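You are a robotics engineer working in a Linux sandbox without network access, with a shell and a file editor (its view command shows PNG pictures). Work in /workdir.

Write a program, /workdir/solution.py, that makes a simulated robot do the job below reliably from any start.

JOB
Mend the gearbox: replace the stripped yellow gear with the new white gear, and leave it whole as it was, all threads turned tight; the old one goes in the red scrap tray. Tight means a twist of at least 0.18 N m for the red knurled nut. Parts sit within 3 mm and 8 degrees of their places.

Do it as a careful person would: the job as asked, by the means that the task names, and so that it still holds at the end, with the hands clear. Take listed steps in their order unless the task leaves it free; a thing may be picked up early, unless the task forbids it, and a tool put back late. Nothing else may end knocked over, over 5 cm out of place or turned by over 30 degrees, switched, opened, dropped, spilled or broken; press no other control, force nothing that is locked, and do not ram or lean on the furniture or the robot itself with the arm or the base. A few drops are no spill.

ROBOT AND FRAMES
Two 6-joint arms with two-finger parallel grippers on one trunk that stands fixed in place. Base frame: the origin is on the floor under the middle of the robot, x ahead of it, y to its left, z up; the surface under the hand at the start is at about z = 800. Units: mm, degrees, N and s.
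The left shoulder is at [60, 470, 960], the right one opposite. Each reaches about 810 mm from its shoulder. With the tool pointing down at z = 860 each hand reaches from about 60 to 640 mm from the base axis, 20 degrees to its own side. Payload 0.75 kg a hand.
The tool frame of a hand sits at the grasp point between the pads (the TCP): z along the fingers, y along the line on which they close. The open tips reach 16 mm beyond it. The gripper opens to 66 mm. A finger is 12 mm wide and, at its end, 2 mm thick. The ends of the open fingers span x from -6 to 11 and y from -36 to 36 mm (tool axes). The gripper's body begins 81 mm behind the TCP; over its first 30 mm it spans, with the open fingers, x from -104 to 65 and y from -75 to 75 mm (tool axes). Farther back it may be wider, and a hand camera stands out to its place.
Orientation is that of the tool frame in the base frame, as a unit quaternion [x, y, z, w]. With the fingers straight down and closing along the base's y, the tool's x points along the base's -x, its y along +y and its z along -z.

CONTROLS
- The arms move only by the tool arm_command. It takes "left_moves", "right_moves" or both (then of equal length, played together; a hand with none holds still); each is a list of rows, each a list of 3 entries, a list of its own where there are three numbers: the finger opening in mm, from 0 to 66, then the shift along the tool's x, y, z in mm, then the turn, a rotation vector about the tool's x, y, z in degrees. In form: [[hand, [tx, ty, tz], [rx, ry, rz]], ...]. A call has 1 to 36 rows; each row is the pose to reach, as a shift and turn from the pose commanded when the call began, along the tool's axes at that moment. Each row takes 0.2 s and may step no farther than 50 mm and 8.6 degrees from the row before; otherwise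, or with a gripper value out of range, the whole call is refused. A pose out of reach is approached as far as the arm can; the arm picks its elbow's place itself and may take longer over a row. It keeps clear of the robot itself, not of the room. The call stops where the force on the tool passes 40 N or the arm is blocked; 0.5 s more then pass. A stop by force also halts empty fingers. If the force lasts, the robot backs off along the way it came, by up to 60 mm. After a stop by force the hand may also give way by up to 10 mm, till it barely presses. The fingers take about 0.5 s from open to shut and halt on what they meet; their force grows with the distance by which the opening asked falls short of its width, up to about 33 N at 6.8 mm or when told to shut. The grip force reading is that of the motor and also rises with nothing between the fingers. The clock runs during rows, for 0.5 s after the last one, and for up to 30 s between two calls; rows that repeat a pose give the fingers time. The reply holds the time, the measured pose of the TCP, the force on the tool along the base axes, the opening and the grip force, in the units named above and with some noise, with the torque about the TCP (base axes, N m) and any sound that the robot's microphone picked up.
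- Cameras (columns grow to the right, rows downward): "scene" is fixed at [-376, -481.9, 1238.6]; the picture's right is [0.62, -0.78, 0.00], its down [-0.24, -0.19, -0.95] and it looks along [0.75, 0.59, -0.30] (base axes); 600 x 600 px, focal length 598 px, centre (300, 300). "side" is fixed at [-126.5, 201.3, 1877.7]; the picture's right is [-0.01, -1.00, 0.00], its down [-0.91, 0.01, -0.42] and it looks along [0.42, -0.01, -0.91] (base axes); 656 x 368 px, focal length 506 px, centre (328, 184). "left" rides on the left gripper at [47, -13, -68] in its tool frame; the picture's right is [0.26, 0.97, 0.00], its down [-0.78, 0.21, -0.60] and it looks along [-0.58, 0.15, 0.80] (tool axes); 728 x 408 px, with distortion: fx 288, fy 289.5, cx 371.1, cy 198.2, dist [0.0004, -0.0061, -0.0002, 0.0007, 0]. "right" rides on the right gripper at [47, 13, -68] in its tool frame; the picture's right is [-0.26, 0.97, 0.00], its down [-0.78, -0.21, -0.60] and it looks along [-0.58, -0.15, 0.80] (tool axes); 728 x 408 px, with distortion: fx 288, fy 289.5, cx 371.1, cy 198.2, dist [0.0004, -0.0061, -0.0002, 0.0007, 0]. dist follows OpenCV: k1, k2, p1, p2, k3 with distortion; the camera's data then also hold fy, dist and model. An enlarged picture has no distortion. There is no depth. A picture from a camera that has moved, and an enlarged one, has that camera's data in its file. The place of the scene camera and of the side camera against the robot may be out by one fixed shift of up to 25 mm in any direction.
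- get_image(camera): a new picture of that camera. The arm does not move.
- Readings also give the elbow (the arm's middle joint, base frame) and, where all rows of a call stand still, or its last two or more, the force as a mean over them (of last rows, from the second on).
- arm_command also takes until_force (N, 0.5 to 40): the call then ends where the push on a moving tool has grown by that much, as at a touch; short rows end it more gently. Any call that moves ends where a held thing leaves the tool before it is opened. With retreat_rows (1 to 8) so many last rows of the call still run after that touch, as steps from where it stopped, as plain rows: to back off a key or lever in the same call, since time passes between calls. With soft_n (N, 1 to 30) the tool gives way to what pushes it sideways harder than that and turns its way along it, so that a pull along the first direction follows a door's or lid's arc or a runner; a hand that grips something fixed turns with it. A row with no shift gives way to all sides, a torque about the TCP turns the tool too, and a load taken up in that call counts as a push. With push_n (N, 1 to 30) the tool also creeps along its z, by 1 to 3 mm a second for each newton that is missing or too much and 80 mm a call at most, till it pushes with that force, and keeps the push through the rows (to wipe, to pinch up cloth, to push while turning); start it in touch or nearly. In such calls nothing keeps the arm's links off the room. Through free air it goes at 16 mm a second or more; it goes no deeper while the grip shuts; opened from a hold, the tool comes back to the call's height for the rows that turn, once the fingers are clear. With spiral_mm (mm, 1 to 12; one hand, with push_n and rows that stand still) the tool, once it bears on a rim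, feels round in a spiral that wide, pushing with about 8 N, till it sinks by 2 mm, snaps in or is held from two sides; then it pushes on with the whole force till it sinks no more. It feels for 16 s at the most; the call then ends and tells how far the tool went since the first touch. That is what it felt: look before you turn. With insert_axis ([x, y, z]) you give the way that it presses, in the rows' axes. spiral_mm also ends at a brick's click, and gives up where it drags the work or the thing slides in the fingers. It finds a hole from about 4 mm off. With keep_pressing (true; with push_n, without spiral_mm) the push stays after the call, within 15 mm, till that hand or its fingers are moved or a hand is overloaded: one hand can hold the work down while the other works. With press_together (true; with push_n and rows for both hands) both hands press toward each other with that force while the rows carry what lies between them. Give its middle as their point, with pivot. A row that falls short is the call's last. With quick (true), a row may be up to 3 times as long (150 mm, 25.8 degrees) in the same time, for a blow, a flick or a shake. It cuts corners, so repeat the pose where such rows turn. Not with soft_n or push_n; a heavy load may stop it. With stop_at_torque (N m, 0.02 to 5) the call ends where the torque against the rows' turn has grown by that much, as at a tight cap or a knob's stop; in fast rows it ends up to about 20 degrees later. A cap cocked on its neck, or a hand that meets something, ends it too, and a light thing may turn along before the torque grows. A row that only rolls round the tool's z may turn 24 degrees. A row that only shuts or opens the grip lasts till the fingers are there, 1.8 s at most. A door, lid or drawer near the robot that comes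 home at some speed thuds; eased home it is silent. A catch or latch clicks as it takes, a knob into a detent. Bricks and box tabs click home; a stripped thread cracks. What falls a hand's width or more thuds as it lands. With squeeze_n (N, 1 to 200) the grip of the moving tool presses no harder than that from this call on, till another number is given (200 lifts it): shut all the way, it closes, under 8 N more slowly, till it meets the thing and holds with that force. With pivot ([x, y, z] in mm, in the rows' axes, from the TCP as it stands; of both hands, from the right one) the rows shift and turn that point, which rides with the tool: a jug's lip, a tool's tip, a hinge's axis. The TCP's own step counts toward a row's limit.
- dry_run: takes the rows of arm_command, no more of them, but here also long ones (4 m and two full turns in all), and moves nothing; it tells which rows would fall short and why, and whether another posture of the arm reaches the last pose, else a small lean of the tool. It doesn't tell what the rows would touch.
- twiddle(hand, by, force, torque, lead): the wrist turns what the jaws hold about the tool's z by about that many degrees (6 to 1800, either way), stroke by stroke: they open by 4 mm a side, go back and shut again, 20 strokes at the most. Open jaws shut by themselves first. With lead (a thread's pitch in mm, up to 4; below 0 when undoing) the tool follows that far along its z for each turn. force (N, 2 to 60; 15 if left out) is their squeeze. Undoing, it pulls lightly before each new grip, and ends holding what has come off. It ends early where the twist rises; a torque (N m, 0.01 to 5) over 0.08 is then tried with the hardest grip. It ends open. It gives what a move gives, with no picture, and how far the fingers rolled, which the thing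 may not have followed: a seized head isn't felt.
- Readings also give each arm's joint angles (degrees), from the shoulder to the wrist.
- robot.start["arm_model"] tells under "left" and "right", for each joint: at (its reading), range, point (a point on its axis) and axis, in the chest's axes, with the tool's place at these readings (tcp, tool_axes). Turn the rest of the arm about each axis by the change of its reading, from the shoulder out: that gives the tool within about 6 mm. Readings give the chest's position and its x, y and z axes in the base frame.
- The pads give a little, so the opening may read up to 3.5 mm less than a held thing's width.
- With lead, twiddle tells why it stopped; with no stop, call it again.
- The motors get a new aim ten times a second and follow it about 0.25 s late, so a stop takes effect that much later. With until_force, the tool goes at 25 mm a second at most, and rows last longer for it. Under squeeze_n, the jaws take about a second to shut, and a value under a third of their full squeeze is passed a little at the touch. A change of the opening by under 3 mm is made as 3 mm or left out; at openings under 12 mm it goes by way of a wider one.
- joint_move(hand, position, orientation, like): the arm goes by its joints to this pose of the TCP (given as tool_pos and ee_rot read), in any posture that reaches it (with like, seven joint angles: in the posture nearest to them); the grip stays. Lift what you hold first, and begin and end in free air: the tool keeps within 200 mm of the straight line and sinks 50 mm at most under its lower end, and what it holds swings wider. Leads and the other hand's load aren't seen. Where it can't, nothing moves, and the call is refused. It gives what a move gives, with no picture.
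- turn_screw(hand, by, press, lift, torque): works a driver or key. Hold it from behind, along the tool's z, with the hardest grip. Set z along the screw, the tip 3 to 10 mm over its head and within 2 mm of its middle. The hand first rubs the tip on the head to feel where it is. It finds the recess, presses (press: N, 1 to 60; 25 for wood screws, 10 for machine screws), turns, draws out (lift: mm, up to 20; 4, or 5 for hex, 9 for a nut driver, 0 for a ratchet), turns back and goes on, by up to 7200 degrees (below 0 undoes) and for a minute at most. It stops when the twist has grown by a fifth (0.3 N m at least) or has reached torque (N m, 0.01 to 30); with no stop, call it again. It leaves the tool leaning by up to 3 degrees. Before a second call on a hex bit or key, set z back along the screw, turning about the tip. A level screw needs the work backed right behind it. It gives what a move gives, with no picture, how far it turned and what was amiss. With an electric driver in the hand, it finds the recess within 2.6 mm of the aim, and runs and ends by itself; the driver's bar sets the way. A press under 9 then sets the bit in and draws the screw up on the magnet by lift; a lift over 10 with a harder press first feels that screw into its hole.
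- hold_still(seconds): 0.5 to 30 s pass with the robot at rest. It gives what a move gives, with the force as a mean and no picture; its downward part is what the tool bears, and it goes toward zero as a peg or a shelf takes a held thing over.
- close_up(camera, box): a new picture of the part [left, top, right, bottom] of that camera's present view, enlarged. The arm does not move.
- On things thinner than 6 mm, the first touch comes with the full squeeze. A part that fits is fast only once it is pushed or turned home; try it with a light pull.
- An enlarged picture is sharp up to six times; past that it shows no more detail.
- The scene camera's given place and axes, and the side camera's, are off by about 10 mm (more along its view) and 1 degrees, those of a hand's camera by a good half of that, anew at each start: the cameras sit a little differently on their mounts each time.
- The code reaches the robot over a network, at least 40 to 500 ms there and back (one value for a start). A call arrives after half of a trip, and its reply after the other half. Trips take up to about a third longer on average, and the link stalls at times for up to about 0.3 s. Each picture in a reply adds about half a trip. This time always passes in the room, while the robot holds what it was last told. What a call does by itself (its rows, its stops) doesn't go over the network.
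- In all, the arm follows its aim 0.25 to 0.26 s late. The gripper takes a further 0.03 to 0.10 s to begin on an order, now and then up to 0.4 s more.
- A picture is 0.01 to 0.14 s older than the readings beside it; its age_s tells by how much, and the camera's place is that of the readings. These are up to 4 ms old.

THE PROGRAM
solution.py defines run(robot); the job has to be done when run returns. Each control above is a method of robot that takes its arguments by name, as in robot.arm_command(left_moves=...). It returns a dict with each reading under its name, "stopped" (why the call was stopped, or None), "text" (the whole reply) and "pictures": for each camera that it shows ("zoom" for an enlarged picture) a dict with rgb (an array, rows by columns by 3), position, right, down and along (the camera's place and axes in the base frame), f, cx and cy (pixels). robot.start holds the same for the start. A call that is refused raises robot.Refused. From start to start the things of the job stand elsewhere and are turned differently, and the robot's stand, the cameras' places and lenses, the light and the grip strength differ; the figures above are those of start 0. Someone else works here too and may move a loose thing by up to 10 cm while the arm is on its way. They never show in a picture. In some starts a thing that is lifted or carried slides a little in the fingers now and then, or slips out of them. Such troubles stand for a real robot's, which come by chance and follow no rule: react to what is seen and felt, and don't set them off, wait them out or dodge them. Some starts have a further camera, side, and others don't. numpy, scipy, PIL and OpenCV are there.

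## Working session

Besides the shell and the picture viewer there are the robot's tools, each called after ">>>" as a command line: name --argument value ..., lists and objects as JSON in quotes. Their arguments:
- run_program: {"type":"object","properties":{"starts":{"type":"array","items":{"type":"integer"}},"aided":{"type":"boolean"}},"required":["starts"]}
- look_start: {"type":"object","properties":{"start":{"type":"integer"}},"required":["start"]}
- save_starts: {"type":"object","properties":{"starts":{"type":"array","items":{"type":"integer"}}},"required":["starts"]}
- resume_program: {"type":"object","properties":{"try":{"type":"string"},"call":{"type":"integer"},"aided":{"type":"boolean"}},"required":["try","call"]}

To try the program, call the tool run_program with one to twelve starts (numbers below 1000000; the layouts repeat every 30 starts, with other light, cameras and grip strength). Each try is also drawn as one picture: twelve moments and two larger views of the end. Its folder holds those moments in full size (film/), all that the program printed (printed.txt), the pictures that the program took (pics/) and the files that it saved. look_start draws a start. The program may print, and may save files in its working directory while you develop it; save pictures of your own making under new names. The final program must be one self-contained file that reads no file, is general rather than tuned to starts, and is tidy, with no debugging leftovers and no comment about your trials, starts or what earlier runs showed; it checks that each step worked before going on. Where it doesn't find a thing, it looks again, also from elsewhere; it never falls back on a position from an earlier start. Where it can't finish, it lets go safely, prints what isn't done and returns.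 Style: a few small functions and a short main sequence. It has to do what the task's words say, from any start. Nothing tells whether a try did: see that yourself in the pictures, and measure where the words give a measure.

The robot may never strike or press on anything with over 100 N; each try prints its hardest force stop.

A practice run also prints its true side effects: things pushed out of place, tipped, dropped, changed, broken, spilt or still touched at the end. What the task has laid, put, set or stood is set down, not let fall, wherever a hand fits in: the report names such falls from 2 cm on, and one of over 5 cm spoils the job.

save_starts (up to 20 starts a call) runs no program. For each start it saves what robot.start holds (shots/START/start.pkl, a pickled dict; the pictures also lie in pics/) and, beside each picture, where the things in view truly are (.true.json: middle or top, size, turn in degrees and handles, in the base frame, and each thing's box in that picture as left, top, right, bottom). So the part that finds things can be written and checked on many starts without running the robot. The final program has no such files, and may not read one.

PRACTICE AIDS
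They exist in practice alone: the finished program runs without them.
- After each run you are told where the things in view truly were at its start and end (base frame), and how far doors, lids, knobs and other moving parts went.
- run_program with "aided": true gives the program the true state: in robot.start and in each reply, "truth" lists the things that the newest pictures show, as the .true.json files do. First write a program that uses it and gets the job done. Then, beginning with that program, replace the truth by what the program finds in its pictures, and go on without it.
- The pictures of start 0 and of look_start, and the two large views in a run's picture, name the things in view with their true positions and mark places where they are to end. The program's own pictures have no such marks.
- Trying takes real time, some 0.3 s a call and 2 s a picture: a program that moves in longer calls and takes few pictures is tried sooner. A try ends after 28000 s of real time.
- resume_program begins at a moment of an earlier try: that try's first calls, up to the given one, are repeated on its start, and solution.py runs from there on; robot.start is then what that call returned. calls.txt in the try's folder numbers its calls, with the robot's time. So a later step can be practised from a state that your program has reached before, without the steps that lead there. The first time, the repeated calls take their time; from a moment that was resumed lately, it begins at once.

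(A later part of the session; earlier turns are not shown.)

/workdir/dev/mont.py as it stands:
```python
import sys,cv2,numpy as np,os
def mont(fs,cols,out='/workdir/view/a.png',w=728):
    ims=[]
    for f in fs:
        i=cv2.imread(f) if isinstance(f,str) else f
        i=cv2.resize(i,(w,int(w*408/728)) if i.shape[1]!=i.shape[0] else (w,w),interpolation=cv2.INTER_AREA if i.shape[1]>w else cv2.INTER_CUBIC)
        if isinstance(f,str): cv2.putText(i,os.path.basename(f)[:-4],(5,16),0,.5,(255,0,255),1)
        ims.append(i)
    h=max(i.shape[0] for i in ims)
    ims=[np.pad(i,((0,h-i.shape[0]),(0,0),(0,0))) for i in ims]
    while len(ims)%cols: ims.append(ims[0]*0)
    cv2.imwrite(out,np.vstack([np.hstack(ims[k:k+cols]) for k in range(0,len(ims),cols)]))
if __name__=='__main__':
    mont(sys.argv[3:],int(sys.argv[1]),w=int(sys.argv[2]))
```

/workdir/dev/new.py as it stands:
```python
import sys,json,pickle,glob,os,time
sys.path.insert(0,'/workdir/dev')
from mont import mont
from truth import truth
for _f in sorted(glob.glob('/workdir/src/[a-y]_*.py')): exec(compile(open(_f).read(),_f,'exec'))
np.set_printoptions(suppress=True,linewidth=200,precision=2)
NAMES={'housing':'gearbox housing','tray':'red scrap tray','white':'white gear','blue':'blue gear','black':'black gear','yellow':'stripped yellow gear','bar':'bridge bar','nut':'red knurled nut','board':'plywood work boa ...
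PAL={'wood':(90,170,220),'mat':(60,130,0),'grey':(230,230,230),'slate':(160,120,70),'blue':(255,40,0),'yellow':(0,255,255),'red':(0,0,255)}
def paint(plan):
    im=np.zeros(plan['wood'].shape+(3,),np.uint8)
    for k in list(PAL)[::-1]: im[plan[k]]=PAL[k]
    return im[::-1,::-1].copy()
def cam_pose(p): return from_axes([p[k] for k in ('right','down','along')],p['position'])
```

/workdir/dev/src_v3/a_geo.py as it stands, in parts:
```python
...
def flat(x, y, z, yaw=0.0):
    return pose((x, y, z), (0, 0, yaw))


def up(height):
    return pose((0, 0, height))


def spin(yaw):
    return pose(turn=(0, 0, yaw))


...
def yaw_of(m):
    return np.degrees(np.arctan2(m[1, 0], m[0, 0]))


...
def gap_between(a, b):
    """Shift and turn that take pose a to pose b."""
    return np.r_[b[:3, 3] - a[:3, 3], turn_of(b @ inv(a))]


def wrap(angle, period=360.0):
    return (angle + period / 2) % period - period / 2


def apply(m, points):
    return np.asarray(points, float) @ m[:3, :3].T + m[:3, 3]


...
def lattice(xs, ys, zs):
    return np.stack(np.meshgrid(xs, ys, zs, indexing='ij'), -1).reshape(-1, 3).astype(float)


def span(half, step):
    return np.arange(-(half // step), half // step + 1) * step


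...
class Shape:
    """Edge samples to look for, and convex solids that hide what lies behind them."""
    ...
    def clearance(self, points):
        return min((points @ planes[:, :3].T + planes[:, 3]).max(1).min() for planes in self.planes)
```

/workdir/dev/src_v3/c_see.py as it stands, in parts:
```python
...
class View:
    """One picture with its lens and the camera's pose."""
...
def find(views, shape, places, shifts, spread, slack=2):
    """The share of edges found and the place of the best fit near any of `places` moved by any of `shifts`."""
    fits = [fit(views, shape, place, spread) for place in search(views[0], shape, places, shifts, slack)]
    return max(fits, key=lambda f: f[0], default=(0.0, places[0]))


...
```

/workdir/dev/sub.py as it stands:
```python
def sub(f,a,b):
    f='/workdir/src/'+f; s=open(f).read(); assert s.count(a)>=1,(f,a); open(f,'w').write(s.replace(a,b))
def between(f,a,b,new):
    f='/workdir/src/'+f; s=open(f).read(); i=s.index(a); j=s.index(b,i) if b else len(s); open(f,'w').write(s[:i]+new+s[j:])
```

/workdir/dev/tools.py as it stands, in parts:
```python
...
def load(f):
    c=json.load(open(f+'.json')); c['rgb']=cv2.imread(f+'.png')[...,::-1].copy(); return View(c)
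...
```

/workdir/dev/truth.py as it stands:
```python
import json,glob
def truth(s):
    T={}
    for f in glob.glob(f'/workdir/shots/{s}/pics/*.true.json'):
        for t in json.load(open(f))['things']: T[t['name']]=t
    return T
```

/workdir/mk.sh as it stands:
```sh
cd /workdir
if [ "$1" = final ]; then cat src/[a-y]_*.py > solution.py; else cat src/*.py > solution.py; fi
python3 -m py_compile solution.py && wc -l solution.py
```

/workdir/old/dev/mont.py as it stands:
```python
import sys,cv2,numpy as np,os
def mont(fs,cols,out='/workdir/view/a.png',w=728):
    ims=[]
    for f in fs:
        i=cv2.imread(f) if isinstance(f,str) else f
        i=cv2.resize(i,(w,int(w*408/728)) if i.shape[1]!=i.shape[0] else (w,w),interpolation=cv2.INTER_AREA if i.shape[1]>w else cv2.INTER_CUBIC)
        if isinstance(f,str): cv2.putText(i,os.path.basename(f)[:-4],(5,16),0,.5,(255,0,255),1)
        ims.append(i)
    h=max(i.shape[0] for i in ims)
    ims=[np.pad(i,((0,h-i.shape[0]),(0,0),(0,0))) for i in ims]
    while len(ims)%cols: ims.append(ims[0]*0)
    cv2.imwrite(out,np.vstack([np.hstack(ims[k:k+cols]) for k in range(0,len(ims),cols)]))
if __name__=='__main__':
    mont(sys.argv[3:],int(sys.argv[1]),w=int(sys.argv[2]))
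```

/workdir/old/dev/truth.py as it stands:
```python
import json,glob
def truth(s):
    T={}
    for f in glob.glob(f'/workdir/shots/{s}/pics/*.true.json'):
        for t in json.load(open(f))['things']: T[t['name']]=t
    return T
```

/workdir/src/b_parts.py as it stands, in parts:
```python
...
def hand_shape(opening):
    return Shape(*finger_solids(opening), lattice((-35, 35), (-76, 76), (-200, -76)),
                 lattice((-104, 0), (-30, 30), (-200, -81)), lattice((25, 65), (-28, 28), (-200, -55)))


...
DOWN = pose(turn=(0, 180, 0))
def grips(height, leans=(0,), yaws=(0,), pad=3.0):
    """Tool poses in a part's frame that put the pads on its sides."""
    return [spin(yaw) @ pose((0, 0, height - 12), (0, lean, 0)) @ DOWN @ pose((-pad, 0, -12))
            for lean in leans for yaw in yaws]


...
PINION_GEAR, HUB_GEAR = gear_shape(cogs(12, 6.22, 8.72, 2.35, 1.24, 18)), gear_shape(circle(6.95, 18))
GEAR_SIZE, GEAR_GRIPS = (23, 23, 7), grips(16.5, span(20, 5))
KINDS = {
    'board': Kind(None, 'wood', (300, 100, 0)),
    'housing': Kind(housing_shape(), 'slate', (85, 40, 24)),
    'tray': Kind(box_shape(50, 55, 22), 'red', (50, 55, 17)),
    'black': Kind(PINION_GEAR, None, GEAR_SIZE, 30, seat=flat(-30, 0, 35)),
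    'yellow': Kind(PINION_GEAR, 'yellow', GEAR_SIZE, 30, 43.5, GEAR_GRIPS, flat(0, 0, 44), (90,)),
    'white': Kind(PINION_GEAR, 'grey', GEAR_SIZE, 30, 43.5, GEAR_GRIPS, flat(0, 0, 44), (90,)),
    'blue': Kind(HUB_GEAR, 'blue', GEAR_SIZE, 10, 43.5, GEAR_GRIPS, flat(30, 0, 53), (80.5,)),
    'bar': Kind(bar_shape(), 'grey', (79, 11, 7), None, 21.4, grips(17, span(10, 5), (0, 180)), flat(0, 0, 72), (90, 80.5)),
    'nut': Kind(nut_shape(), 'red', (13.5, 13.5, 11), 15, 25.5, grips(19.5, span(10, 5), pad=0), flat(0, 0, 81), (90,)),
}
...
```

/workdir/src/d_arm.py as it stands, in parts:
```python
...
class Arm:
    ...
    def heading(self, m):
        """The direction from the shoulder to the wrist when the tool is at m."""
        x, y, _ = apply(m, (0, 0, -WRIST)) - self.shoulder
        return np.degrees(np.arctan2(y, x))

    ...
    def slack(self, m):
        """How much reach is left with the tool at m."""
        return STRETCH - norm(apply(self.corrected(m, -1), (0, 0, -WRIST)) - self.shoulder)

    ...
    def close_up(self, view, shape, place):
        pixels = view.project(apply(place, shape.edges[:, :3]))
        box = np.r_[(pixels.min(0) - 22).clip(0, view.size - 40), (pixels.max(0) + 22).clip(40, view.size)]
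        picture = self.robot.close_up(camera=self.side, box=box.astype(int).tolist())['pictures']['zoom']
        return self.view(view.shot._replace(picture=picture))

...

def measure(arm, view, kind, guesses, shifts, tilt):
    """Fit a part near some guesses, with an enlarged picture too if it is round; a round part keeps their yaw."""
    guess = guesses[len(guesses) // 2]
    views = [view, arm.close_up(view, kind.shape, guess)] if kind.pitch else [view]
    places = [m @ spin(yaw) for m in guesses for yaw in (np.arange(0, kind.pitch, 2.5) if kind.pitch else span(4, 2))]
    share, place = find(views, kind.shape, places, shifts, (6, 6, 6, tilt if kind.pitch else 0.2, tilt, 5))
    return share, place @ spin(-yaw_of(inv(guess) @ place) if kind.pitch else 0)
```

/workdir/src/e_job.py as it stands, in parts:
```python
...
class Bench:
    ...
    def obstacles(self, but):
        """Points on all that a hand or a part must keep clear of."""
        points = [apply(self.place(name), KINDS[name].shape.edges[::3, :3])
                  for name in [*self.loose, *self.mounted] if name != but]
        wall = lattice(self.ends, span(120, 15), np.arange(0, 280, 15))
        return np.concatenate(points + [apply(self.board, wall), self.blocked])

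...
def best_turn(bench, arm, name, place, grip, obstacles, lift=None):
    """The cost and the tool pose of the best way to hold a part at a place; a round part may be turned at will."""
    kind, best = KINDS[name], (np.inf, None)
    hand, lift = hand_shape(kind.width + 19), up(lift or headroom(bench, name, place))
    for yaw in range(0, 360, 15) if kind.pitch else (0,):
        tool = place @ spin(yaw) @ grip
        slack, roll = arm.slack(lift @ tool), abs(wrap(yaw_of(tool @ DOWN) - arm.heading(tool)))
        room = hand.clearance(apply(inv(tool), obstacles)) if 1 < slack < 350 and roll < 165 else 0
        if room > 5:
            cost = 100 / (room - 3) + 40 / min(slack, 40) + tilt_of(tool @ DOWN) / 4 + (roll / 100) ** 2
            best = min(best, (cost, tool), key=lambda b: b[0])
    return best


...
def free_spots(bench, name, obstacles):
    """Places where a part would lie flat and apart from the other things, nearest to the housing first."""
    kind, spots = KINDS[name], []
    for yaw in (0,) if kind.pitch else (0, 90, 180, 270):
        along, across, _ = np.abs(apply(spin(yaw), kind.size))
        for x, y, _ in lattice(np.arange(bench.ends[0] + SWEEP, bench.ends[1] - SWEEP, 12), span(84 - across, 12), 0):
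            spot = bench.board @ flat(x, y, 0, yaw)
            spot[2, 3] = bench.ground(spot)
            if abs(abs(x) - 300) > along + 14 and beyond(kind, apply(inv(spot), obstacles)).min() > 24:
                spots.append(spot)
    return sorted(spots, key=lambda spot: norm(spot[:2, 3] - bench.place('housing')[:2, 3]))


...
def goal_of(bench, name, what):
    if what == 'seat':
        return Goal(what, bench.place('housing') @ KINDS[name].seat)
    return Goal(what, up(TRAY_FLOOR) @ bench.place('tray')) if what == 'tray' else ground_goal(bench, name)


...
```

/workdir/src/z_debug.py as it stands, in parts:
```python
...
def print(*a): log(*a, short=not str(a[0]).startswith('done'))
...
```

```bash
cd /workdir/dev && cat > b3.py <<'E'
from new import *
import time
np.set_printoptions(precision=1,suppress=True)
for st in sys.argv[1:]:
    for k,file,pic,at,clear,edges,solids,guess,spread,half,(share,place) in pickle.load(open(f'hf_21_{st}.pkl','rb'))[:16]:
        if half>6: continue
        v=View({**pic,'rgb':cv2.imread(file)[...,::-1].copy()},at); v.clear=np.unpackbits(clear)[:v.clear.size].reshape(v.clear.shape)
        s=Shape(*solids); s.edges=edges; t=time.process_time(); h=16
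        sh,pl=find([v],s,[guess@spin(y) for y in span(h/2,2)],lattice(span(h,h/8),span(h,h/8),span(.7*h,3)),spread)
        g=gap_between(place,pl)
        if abs(sh-share)>.04 or norm(g[:3])>.8: print(st,k,'%.2f -> %.2f'%(share,sh),g,'%.1fs'%(time.process_time()-t))
    print(st,'done',flush=True)
E
export OMP_NUM_THREADS=1 OPENBLAS_NUM_THREADS=1; timeout 500 python b3.py 7 1 3 5 6 8 9 10
```

```text
7 102 0.74 -> 0.97 [-1.6 -8.  -0.1 -0.1  0.  -0. ] 0.9s
7 done
1 done
3 done
5 done
6 done
8 done
9 done
10 done
```

>>> run_program --starts '[5,9]' --aided true

```text
start 5: the program ran to its end; ended at 919 s after 362 calls; force stops 0; side effects: none; picture: runs/022_start5/film.png
truly, at the start (base frame, mm): gearbox housing middle [321.0, 26.0, 854.0], turned -73.0 degrees; black gear middle [312.0, 55.0, 853.0], turned -73.0 degrees; white gear middle [316.0, 211.0, 818.0], turned -4.0 degrees; blue gear middle [330.0, -2.0, 871.0], turned -73.0 degrees; bridge bar middle [321.0, 26.0, 886.0], turned -73.0 degrees; red knurled nut middle [321.0, 26.0, 898.0], turned -73.0 degrees; stripped yellow gear middle [321.0, 26.0, 862.0], turned -73.0 degrees; scrap top [359.0, -189.0, 813.0], turned -90.0 degrees; red scrap tray middle [359.0, -189.0, 820.0], turned -90.0 degrees; plywood work board middle [339.0, 51.0, 804.0], turned -90.0 degrees; black cross connector middle [578.0, -112.0, 810.0], turned -74.0 degrees; blue motor shaft middle [590.0, 164.0, 835.0], turned to 0.0 degrees (shut 0.0, open 360.0); super glue tube middle [549.0, -248.0, 805.0], turned 118.0 degrees; super glue tube cap middle [576.0, -234.0, 806.0], turned 118.0 degrees; blue turntable motor middle [607.0, 178.0, 817.0], turned 38.0 degrees; big cardboard offcut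 middle [545.0, 369.0, 802.0], turned -88.0 degrees
truly, at the end (base frame, mm): gearbox housing middle [320.0, 27.0, 854.0], turned -74.0 degrees; black gear middle [312.0, 55.0, 853.0], turned -74.0 degrees; white gear middle [320.0, 27.0, 862.0], turned -77.0 degrees; blue gear middle [329.0, -2.0, 871.0], turned -59.0 degrees; bridge bar middle [321.0, 27.0, 886.0], turned -73.0 degrees; red knurled nut middle [320.0, 27.0, 898.0], turned -88.0 degrees; stripped yellow gear middle [361.0, -191.0, 822.0], turned -90.0 degrees; scrap top [360.0, -189.0, 813.0], turned -90.0 degrees; gearbox leaflet middle [335.0, 577.0, 933.0], turned -90.0 degrees; red scrap tray middle [360.0, -189.0, 820.0], turned -90.0 degrees; big cardboard offcut middle [545.0, 369.0, 802.0], turned -88.0 degrees; small cardboard offcut middle [542.0, -509.0, 802.0], turned 1.0 degrees
truly, parts that move: blue motor shaft turns from 0 (shut) to 360 (open) degrees: 0 at the start, 0 to 0 on the way, 0 at the end; right turn button turns from 0 (shut) to 90 (open) degrees: -0 at the start, -0 to -0 on the way, -0 at the end
362  calls 362 pictures 101 real 1119 s cpu 118

start 9: the program ran to its end; ended at 908 s after 389 calls; force stops 0; side effects: none; picture: runs/022_start9/film.png
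truly, at the start (base frame, mm): gearbox housing middle [402.0, -45.0, 854.0], turned -90.0 degrees; black gear middle [402.0, -15.0, 853.0], turned -90.0 degrees; white gear middle [334.0, 140.0, 818.0], turned -152.0 degrees; blue gear middle [402.0, -75.0, 871.0], turned -90.0 degrees; bridge bar middle [402.0, -45.0, 886.0], turned -90.0 degrees; red knurled nut middle [402.0, -45.0, 898.0], turned -90.0 degrees; stripped yellow gear middle [402.0, -45.0, 862.0], turned -90.0 degrees; scrap top [405.0, -201.0, 813.0], turned -91.0 degrees; red scrap tray middle [405.0, -201.0, 820.0], turned -91.0 degrees; plywood work board middle [389.0, 39.0, 804.0], turned -91.0 degrees; super glue tube middle [599.0, -248.0, 805.0], turned 118.0 degrees; black cross connector middle [628.0, -112.0, 810.0], turned -74.0 degrees; super glue tube cap middle [626.0, -234.0, 806.0], turned 118.0 degrees; pencil middle [625.0, -375.0, 804.0], turned -76.0 degrees; blue motor shaft middle [640.0, 164.0, 835.0], turned to 0.0 degrees (shut 0.0, open 360.0)
truly, at the end (base frame, mm): gearbox housing middle [401.0, -45.0, 854.0], turned -91.0 degrees; black gear middle [402.0, -15.0, 853.0], turned -91.0 degrees; white gear middle [402.0, -45.0, 862.0], turned 178.0 degrees; blue gear middle [401.0, -75.0, 871.0], turned -90.0 degrees; bridge bar middle [402.0, -45.0, 886.0], turned -90.0 degrees; red knurled nut middle [401.0, -45.0, 898.0], turned -113.0 degrees; stripped yellow gear middle [406.0, -198.0, 822.0], turned -93.0 degrees; scrap top [401.0, -201.0, 813.0], turned -91.0 degrees; gearbox leaflet middle [373.0, 575.0, 933.0], turned -89.0 degrees; red scrap tray middle [401.0, -201.0, 820.0], turned -91.0 degrees
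truly, parts that move: blue motor shaft turns from 0 (shut) to 360 (open) degrees: 0 at the start, 0 to 0 on the way, 0 at the end
389  calls 389 pictures 101 real 1118 s cpu 114
```

```bash
cd /workdir; for s in 5 9; do echo == $s; grep -E "grip_nut|lift_nut|twist|tighten|look_at -> tray|spots red|release|STOPPED|check_mounted" runs/022_start$s/log.txt | sed 's/T(.*//' | cut -c1-110; done
```

```text
== 5
 34   check_mounted -> nut 0.1 
 41   grip_nut -> nut (318.0 22.0 890.0 y-72.9 t0.0) off [-0.6  0.   0.2] 
 47   grip_nut -> nut (318.2 22.1 890.1 y-72.9 t0.0) off [-0.4 -0.  -0.1] 
 53   grip_nut -> nut (318.1 22.1 890.9 y-72.9 t0.0) off [ 0.1 -0.  -1. ] 
 59   grip_nut -> nut (318.2 21.9 891.6 y-72.9 t0.0) off [ 0.3  0.  -1. ] 
 67   grip_nut -> nut (318.3 22.2 892.4 y-72.9 t0.0) off [ 0.2 -0.2  1.2] 
 73   grip_nut -> nut (318.2 22.0 893.2 y-72.9 t0.0) off [ 0.4 -0.2  0.8] 
 79   grip_nut -> nut (318.4 21.9 894.0 y-72.9 t0.0) off [ 0.2  0.  -0.4] 
 85   grip_nut -> nut (318.4 22.2 894.8 y-72.9 t0.0) off [ 0.1 -0.1 -1.1] 
 92   grip_nut -> nut (318.5 21.9 895.6 y-72.9 t0.0) off [ 0.4 -0.1  0.7] 
 93   lift_nut 
 96   lift_nut -> True 
103   release -> (394.1 186.6 809.5 y-165.0 t0.4)
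105   spots red 1.27[394 186   0]
111   check_mounted -> bar 0.2 
125   release -> (333.7 -338.9 796.9 y179.8 t0.3)
131   check_mounted -> blue -0.8 
144   release -> (275.1 -98.4 807.5 y-90.3 t0.6)
151   check_mounted -> yellow -0.5 
163  spots red 1.22[ 358 -192   88]
163  look_at -> tray True (358.0 -192.0 809.0 y88.0 t0.0) 
170   release -> (359.7 -190.8 810.5 y-92.1 t0.4)
196   release -> (319.5 20.8 851.6 y-72.7 t0.4)
200   check_mounted -> white -0.6 
223   release -> (329.1 -1.4 860.7 y-58.9 t0.6)
227   check_mounted -> blue -1.1 
248   release -> (320.7 27.6 878.7 y-73.1 t0.5)
251   check_mounted -> bar 0.3 
256   spots red 1.29[394 186   0]
259   spots red 1.28[396 186   0]
277   release -> (319.0 22.3 896.2 y167.4 t0.3)
281   check_mounted -> nut 6.4 
281  tighten 
283   check_mounted -> nut 6.4 
286   twist 0.09 j5 16.5 w40.0
287   twist 0.06 j5 20.4 w40.0
288   twist 0.06 j5 24.5 w40.0
293   grip_nut -> nut (318.7 21.5 896.0 y-72.8 t0.0) off [-0.4  1.4  0.7] 
299   grip_nut -> nut (317.5 22.1 895.2 y-72.8 t0.0) off [ 0.1 -0.3  1.5] 
309   grip_nut -> nut (317.5 22.0 894.4 y-72.8 t0.0) off [ 0.3 -0.6  1.4] 
316   grip_nut -> nut (317.8 22.1 893.6 y-72.8 t0.0) off [-0.  -0.2  0.9] 
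323   grip_nut -> nut (317.7 22.2 892.8 y-72.8 t0.0) off [ 0.1 -0.2 -0.8] 
333   grip_nut -> nut (317.8 22.4 892.0 y-72.8 t0.0) off [ 0.  -1.   2.1] 
342   grip_nut -> nut (317.6 21.9 891.2 y-72.8 t0.0) off [0.1 0.1 0.3] 
348   grip_nut -> nut (317.6 22.3 890.4 y-72.8 t0.0) off [ 0.1 -0.5  1.5] 
349   STOPPED stopped in row 18 (left hand): the torque grew by the amount asked; the commanded pose is now th
350   twist 0.22 j5 -8.8 w25.7
351   twist 0.30 j5 -5.2 w25.7
352   twist 0.06 j5 -0.7 w25.4
353   twist 0.25 j5 3.0 w25.2
354   twist 0.31 j5 7.0 w25.1
355   twist 0.39 j5 10.5 w25.1
356   twist 0.43 j5 14.9 w25.1
360   check_mounted -> nut 0.5 
360  tighten -> True
360  done: tighten the nut
== 9
 32   check_mounted -> nut 0.7 
 40   grip_nut -> nut (398.8 -40.6 890.0 y-89.3 t0.0) off [0.3 0.1 0.2] 
 46   grip_nut -> nut (399.3 -40.2 890.1 y-89.3 t0.0) off [ 0.1 -0.5 -0.5] 
 52   grip_nut -> nut (399.0 -40.5 890.9 y-89.3 t0.0) off [ 0.  -0.  -0.3] 
 58   grip_nut -> nut (399.3 -40.6 891.6 y-89.3 t0.0) off [ 0.  -0.3 -0.1] 
 64   grip_nut -> nut (398.9 -40.5 892.4 y-89.3 t0.0) off [-0.   0.2 -0.7] 
 72   grip_nut -> nut (399.0 -40.6 893.2 y-89.3 t0.0) off [-0.2  0.2  1.5] 
 80   grip_nut -> nut (399.0 -40.6 894.0 y-89.3 t0.0) off [-0.2  0.5  0.3] 
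 90   grip_nut -> nut (398.9 -40.7 894.8 y-89.3 t0.0) off [-0.1  0.5 -0.7] 
 99   grip_nut -> nut (398.8 -40.7 895.6 y-89.3 t0.0) off [0.2 0.  0.2] 
100   lift_nut 
103   lift_nut -> True 
110   release -> (319.2 -305.1 800.0 y119.6 t0.8)
112   spots red 1.26[ 320 -304    0]
116   check_mounted -> bar 0.1 
128   release -> (306.3 -67.9 809.0 y-90.2 t0.6)
137   check_mounted -> blue -1.5 
153   release -> (434.5 172.8 805.7 y179.9 t0.1)
163   check_mounted -> yellow -0.4 
174  spots red 1.25[ 404 -196   88]
174  look_at -> tray True (404.0 -196.0 809.0 y88.0 t0.0) 
181   release -> (407.5 -194.2 814.1 y-92.0 t0.5)
219   release -> (401.2 -54.3 863.7 y-30.3 t1.8)
223   check_mounted -> white -0.6 
249   release -> (399.3 -81.1 863.2 y-90.7 t0.5)
253   check_mounted -> blue -1.6 
275   release -> (398.5 -42.3 877.6 y-89.2 t0.2)
279   check_mounted -> bar -0.4 
281   spots red 1.29[ 318 -304    0] 0.73[ 358 -230    0] 0.55[ 402 -232    0]
284   spots red 1.24[ 318 -306    0] 0.80[ 358 -234    0] 0.57[ 368 -188    0]
304   release -> (400.0 -41.0 896.3 y151.0 t0.1)
308   check_mounted -> nut 6.2 
308  tighten 
310   check_mounted -> nut 6.2 
313   twist 0.07 j5 -33.6 w40.3
314   twist 0.11 j5 -29.5 w40.3
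315   twist 0.07 j5 -25.4 w40.3
321   grip_nut -> nut (399.3 -40.8 896.0 y-89.2 t0.0) off [-0.6 -0.9  0.7] 
330   grip_nut -> nut (399.2 -41.3 895.2 y-89.2 t0.0) off [0.5 0.2 0.9] 
336   grip_nut -> nut (399.2 -41.1 894.4 y-89.2 t0.0) off [0.5 0.2 1.2] 
343   grip_nut -> nut (399.4 -41.1 893.6 y-89.2 t0.0) off [-0.6 -0.4  0.4] 
352   grip_nut -> nut (399.2 -41.2 892.8 y-89.2 t0.0) off [ 0.1 -0.2 -0.5] 
359   grip_nut -> nut (399.5 -41.1 892.0 y-89.2 t0.0) off [-0.2  0.1  0.5] 
366   grip_nut -> nut (398.9 -41.0 891.2 y-89.2 t0.0) off [ 0.4 -0.1  0.4] 
373   grip_nut -> nut (398.9 -41.4 890.4 y-89.2 t0.0) off [0.  0.1 0.5] 
374   STOPPED stopped in row 19 (right hand): the torque grew by the amount asked; the commanded pose is now t
375   twist 0.27 j5 3.2 w26.0
376   twist 0.34 j5 7.3 w26.0
377   twist 0.33 j5 11.5 w25.7
378   twist 0.28 j5 15.3 w25.7
379   twist 0.23 j5 19.9 w25.2
380   twist 0.27 j5 23.1 w25.2
381   twist 0.35 j5 27.0 w25.2
382   twist 0.39 j5 31.2 w25.2
383   twist 0.46 j5 35.0 w25.2
387   check_mounted -> nut 0.4 
387  tighten -> True
387  done: tighten the nut
```

View /workdir/runs/022_start9/film.png

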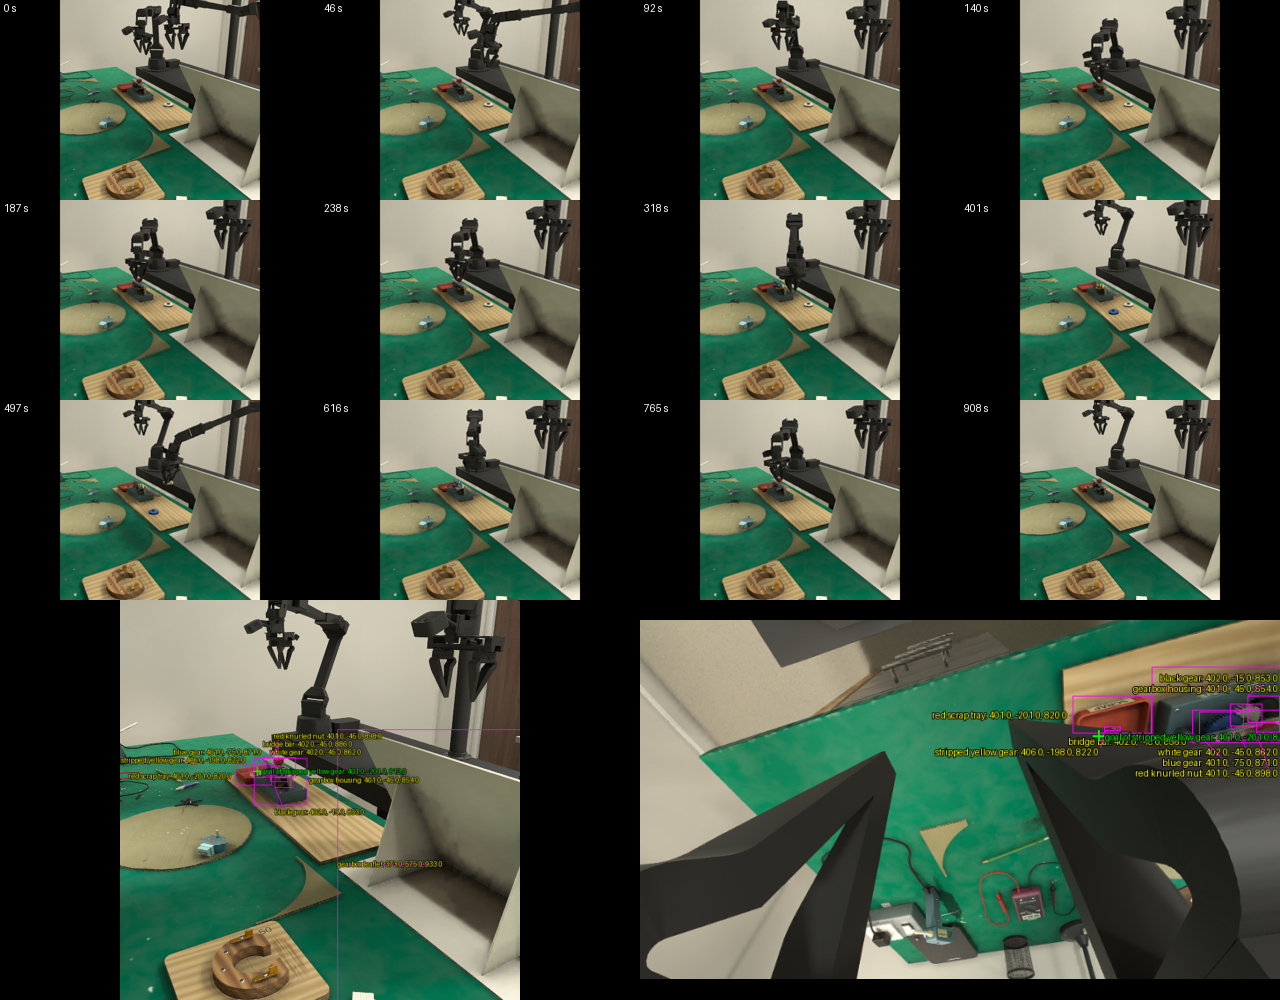

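```bash
cd /workdir && cp -r src dev/src_v4 && python - <<'E'
import sys; sys.path.insert(0,'dev')
from sub import *
sub('b_parts.py',"grips(16.5, span(20, 5))","grips(16.5, span(20, 5), (0, 15))")
sub('b_parts.py',"flat(0, 0, 44)","flat(0, 0, 44, 15)")
sub('b_parts.py',"flat(30, 0, 53)","flat(30, 0, 53, 15)")
sub('b_parts.py',"grips(19.5, span(10, 5), pad=0)","grips(19.5, span(10, 5), (0, 15), 0)")
sub('e_job.py',"range(0, 360, 15) if kind.pitch","range(0, 360, 30) if kind.pitch")
sub('e_job.py',"a round part may be turned at will.","a round part may be turned by whole teeth.")
between('d_arm.py',"def measure(",None,'''def measure(arm, view, kind, guesses, shifts, tilt):
    """Fit a part near some guesses; a round part gets an enlarged picture too, and the nearest yaw that suits its teeth."""
    guess = guesses[len(guesses) // 2]
    views = [view, arm.close_up(view, kind.shape, guess)] if kind.pitch else [view]
    places = [m @ spin(yaw) for m in guesses for yaw in (np.arange(0, kind.pitch, 2.5) if kind.pitch else span(4, 2))]
    share, place = find(views, kind.shape, places, shifts, (6, 6, 6, tilt if kind.pitch else 0.2, tilt, 5))
    yaw = yaw_of(inv(guess) @ place)
    return share, place @ spin(wrap(yaw, kind.pitch or 360) - yaw)
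''')
E
grep -hE "find -> (white|blue) |take .* tool|check_mounted -> (blue|white|yellow)" runs/022_start9/log.txt | cut -c1-120 | head -30; cat dev/d3.py
```

```text
113  take bar right tool (398.8 -37.7 898.0 y-89.3 t0.0) T(402 -45 881 y-90 t0 @113)
130  take blue left tool (399.1 -64.3 876.8 y-89.3 t20.0) T(402 -75 862 y-90 t0 @130)
136   find -> blue 0.87 (398.7 -81.3 860.5 y-85.7 t0.2) d[ 0.   0.2 -1.5]
137   check_mounted -> blue -1.5 T(402 -75 862 y-90 t0 @137) T(402 -45 809 y-90 t0 @137)
150   find -> blue 0.90 (426.2 171.2 924.5 y-174.4 t1.0) d[ 2.2  0.5 -0.7]
156   find -> blue 0.93 (433.3 171.9 801.5 y-174.7 t1.4) d[ 1.3 -0.1 -7.9]
156  take yellow right tool (398.9 -48.5 869.5 y-90.5 t0.0) T(402 -45 853 y-90 t0 @156)
163   find -> white 0.65 (398.9 -40.7 852.6 y-74.5 t0.0) d[ 0.  -0.3 -0.4]
163   check_mounted -> yellow -0.4 T(402 -45 853 y-90 t0 @163) T(402 -45 809 y-90 t0 @163)
174  find -> white 0.80 (342.8 -45.2 1014.3 y-150.0 t4.6) d[-0.6 -0.4 -0.2]
178   find -> white 0.82 (405.7 -205.2 923.7 y-77.4 t0.1) d[ 0.   0.1 -0.1]
184   find -> white 0.68 (403.7 -195.4 813.0 y-78.6 t0.3) d[-0.3  0.6 -0. ]
184  take white left tool (321.9 132.2 825.9 y120.0 t15.0) T(334 140 809 y-152 t0 @184)
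190   find -> white 0.94 (329.7 136.6 804.9 y13.0 t0.4) d[ 1.7 -1.4 -4.1]
194   find -> white 0.93 (331.2 137.6 805.4 y13.5 t0.6) d[ 1.2 -0.4  0.5]
207   find -> white 0.82 (408.9 -45.7 920.4 y-14.9 t3.2) d[ 1.4 -0.6  0.2]
223   find -> white 0.79 (397.8 -50.0 852.4 y-77.4 t0.2) d[ 0.1  0.2 -0.6]
223   check_mounted -> white -0.6 T(402 -45 853 y178 t0 @223) T(402 -45 809 y-90 t0 @223)
223  take blue left tool (440.2 171.9 816.2 y179.9 t20.0) T(436 178 809 y-180 t0 @223)
226   find -> blue 0.84 (432.0 171.3 803.5 y-175.0 t1.1) d[-0.  -0.7  2. ]
229   find -> blue 0.93 (433.6 172.4 803.5 y-174.5 t1.0) d[-0.4  0.4  0.1]
240   find -> blue 0.91 (397.0 -82.7 927.1 y-84.6 t1.0) d[0.5 0.5 0.1]
253   find -> blue 0.88 (397.7 -81.0 860.4 y-85.6 t0.3) d[-0.4  0.2 -1.6]
253   check_mounted -> blue -1.6 T(402 -75 862 y-90 t0 @253) T(402 -45 809 y-90 t0 @253)
253  take bar right tool (305.2 -65.1 826.0 y-90.0 t0.0) T(308 -72 809 y-90 t0 @253)
279  take nut right tool (317.9 -306.1 821.1 y-120.4 t0.0) T(319 -309 800 y-98 t0 @279)
# plan-only test on all layouts
from new import *
class R: pass
for s in map(int,sys.argv[1:]) if sys.argv[1:] else range(30):
    r=R(); r.start=pickle.load(open(f'/workdir/shots/{s}/start.pkl','rb')); T=truth(s); b=Bench(r); t0=time.time()
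    f=lambda n:flat(*T[NAMES[n]]['centre'][:2],809,T[NAMES[n]]['yaw'])
    b.board=f('board'); b.ends=[-325,600]; b.loose={n:f(n) for n in ('housing','tray','white')}; o='%2d'%s
    try:
      for name,what in (('nut','ground'),('bar','ground'),('blue','ground'),('yellow','tray'),('white','seat'),('blue','seat'),('bar','seat'),('nut','seat')):
        for k in range(3):
            goal,ob=goal_of(b,name,what),b.obstacles(name); st=ways_to_start(b,name,ob)
            if route(b,name,st,goal.place,ob)[0]==np.inf: goal=ground_goal(b,name,goal.place)
            c,tool,arm=route(b,name,st,goal.place,ob)
            o+=' |%s%s %s%.0f l%.0f'%(name[:3],'(%d,%d)'%tuple(goal.place[:2,3]) if goal.what=='ground' else '',arm.side[0].upper(),c,tilt_of(tool@DOWN))
            b.mounted.pop(name,None); b.loose.pop(name,None)
            if goal.what=='seat': b.mounted[name]=KINDS[name].seat
            else: b.loose[name]=goal.place
            if goal.what==what: break
    except Stuck as e: o+=' STUCK %s'%e
    print(o,'%.0fs'%(time.time()-t0),flush=True)
```

```bash
cd /workdir/dev && export OMP_NUM_THREADS=1 OPENBLAS_NUM_THREADS=1; (python d3.py $(seq 0 14) > /tmp/p1.txt & python d3.py $(seq 15 29) > /tmp/p2.txt; wait); cat /tmp/p1.txt /tmp/p2.txt | sed 's/([-0-9,]*)//g' | cut -c1-190
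```

```text
 0 |nut R17 l0 |bar R19 l0 |blu R12 l0 |yel R23 l0 |whi L32 l20 |blu R12 l0 |bar R19 l0 |nut R17 l0 22s
 1 |nut L17 l0 |bar L25 l0 |blu L18 l0 |yel R39 l15 |whi L15 l0 |blu L18 l0 |bar L25 l0 |nut L17 l0 24s
 2 |nut R21 l0 |bar R17 l0 |blu R13 l0 |yel R24 l0 |whi R34 l20 |blu R13 l0 |bar R17 l0 |nut R21 l0 18s
 3 |nut L19 l0 |bar L20 l0 |blu L19 l5 |yel R42 l15 |whi L15 l0 |blu L19 l5 |bar L20 l0 |nut L19 l0 19s
 4 |nut R20 l0 |bar R19 l0 |blu R12 l0 |yel R24 l0 |whi R27 l15 |blu R12 l0 |bar R19 l0 |nut R20 l0 21s
 5 |nut L17 l0 |bar R17 l0 |blu R12 l0 |yel R25 l0 |whi L16 l0 |blu R12 l0 |bar R17 l0 |nut L17 l0 24s
 6 |nut R18 l0 |bar R16 l0 |blu R12 l0 |yel R24 l0 |whi R19 l5 |blu R12 l0 |bar R16 l0 |nut R18 l0 21s
 7 |nut L18 l0 |bar R16 l0 |blu R13 l0 |yel R23 l0 |whi L15 l0 |blu R13 l0 |bar R16 l0 |nut L18 l0 27s
 8 |nut R20 l0 |bar L22 l5 |blu R11 l0 |yel R23 l0 |whi L20 l0 |blu R11 l0 |bar L21 l5 |nut R20 l0 25s
 9 |nut R17 l0 |bar R16 l0 |blu R25 l0 |yel R24 l0 |whi L26 l20 |blu R25 l0 |bar R16 l0 |nut R17 l0 19s
10 |nut L21 l0 |bar L21 l0 |blu L21 l0 |yel R43 l20 |whi L15 l0 |blu L21 l0 |bar L21 l0 |nut L21 l0 23s
11 |nut R17 l0 |bar R16 l0 |blu R13 l0 |yel R23 l0 |whi L33 l20 |blu R13 l0 |bar R16 l0 |nut R17 l0 19s
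12 |nut R20 l0 |bar R16 l0 |blu R17 l0 |yel R23 l0 |whi L24 l10 |blu R17 l0 |bar R16 l0 |nut R20 l0 20s
13 |nut L19 l0 |bar L16 l0 |blu L14 l0 |yel L40 l15 |whi L18 l0 |blu L14 l0 |bar L16 l0 |nut L19 l0 27s
14 |nut R22 l0 |bar L22 l10 |blu R12 l0 |yel R24 l0 |whi L21 l10 |blu R12 l0 |bar L22 l10 STUCK no hand can bring the nut to a free spot 21s
15 |nut L21 l0 |bar L17 l0 |blu L17 l0 |yel L46 l20 |whi L16 l0 |blu L17 l0 |bar L17 l0 |nut L21 l0 19s
16 |nut R17 l0 |bar R19 l0 |blu R12 l0 |yel R23 l0 |whi L35 l20 |blu R12 l0 |bar R19 l0 |nut R17 l0 22s
17 |nut R22 l0 |bar R16 l0 |blu R13 l0 |yel R24 l0 |whi L19 l5 |blu R13 l0 |bar R16 l0 |nut R22 l0 27s
18 |nut L20 l0 |bar L16 l0 |blu L16 l0 |yel R33 l10 |whi L16 l0 |blu L16 l0 |bar L16 l0 |nut L20 l0 25s
19 |nut L17 l0 |bar R21 l5 |blu R16 l0 |yel R28 l5 |whi L18 l0 |blu R16 l0 |bar R21 l5 |nut L17 l0 24s
20 |nut L21 l5 |bar R20 l5 |blu R13 l0 |yel R28 l5 |whi L22 l5 |blu R13 l0 |bar R20 l5 |nut L21 l5 24s
21 |nut R22 l0 |bar R19 l0 |blu R12 l0 |yel R24 l0 |whi R15 l0 |blu R12 l0 |bar R19 l0 |nut R22 l0 17s
22 |nut R21 l0 |bar R16 l0 |blu R13 l0 |yel R24 l0 |whi L27 l15 |blu R13 l0 |bar R16 l0 |nut R21 l0 18s
23 |nut L21 l0 |bar L17 l0 |blu L16 l0 |yel R35 l10 |whi L16 l0 |blu L16 l0 |bar L17 l0 |nut L21 l0 25s
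24 |nut R17 l0 |bar R16 l0 |blu R16 l0 |yel R23 l0 |whi L42 l20 |blu R16 l0 |bar R16 l0 |nut R17 l0 19s
25 |nut R21 l0 |bar L19 l0 |blu R12 l0 |yel R25 l0 |whi L19 l0 |blu R12 l0 |bar L19 l0 |nut R21 l0 25s
26 |nut L21 l0 |bar L16 l0 |blu L16 l0 |yel R36 l10 |whi L20 l0 |blu L16 l0 |bar L16 l0 |nut L21 l0 28s
27 |nut R22 l0 |bar L22 l10 |blu L23 l15 |yel R24 l0 |whi R23 l10 |blu L23 l15 |bar L22 l10 |nut R22 l0 20s
28 |nut L17 l0 |bar L16 l0 |blu R11 l0 |yel R24 l0 |whi L19 l0 |blu R11 l0 |bar L16 l0 |nut L17 l0 25s
29 |nut L20 l0 |bar L19 l0 |blu R11 l0 |yel R23 l0 |whi L22 l5 |blu R11 l0 |bar L19 l0 |nut L20 l0 24s
```

```bash
cd /workdir/dev && grep "^14" /tmp/p1.txt; cat > d4.py <<'E'
exec(open('d3.py').read().replace("    print(o,","    pass\n    print(o,"))
ob=b.obstacles('nut'); pl=b.place('nut'); print(pl[:3,3], b.place('housing')[:3,3], b.place('tray')[:3,3])
hand=hand_shape(44.5)
for arm in b.arms:
    for yaw in range(0,360,15):
        tool=pl@spin(yaw)@grips(19.5,pad=0)[0]
        print(arm.side,yaw,'slack %.0f roll %.0f room %.1f'%(arm.slack(up(30)@tool),wrap(yaw_of(tool@DOWN)-arm.heading(tool)),hand.clearance(apply(inv(tool),ob)))) if yaw%60==0 else 0
    print([round(best_turn(b,arm,'nut',goal_of(b,'nut','seat').place,g,ob)[0],1) for g in KINDS['nut'].grips])
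E
python d4.py 14
```

```text
14 |nut(349,-225) R22 l0 |bar(267,161) L22 l10 |blu(273,-355) R12 l0 |yel R24 l0 |whi L21 l10 |blu R12 l0 |bar L22 l10 STUCK no hand can bring the nut to a free spot 21s
14 |nut(349,-225) R22 l0 |bar(267,161) L22 l10 |blu(273,-355) R12 l0 |yel R24 l0 |whi L21 l10 |blu R12 l0 |bar L22 l10 STUCK no hand can bring the nut to a free spot 22s
[ 349.92 -225.7   809.  ] [324. -61. 809.] [ 346. -234.  809.]
left 0 slack -158 roll -25 room -2.0
left 60 slack -158 roll 35 room 0.3
left 120 slack -158 roll 95 room -1.5
left 180 slack -158 roll 155 room -2.2
left 240 slack -158 roll -145 room 0.8
left 300 slack -158 roll -85 room -2.2
[np.float64(17.3), np.float64(29.2), np.float64(22.9), np.float64(36.6), inf, inf, inf, np.float64(44.2), np.float64(45.0), np.float64(36.3)]
right 0 slack 210 roll -132 room -2.0
right 60 slack 210 roll -72 room 0.3
right 120 slack 210 roll -12 room -1.5
right 180 slack 210 roll 48 room -2.2
right 240 slack 210 roll 108 room 0.8
right 300 slack 210 roll 168 room -2.2
[np.float64(16.9), np.float64(28.5), np.float64(15.4), np.float64(28.3), np.float64(14.1), np.float64(29.1), np.float64(15.5), np.float64(31.4), np.float64(17.0), np.float64(33.0)]
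```

```bash
cd /workdir && python - <<'E'
import sys; sys.path.insert(0,'dev')
from sub import *
sub('e_job.py',"    kind, spots = KINDS[name], []\n","    kind, spots, obstacles = KINDS[name], [], np.r_[obstacles, [bench.place('tray')[:3, 3]]]\n")
E
cd dev && python d3.py 14 | cut -c1-200; cd .. && sh mk.sh
```

```text
14 |nut(268,-138) R24 l0 |bar(267,161) L22 l10 |blu(273,-355) R12 l0 |yel R24 l0 |whi L21 l10 |blu R12 l0 |bar L22 l10 |nut R24 l0 21s
1340 solution.py
```

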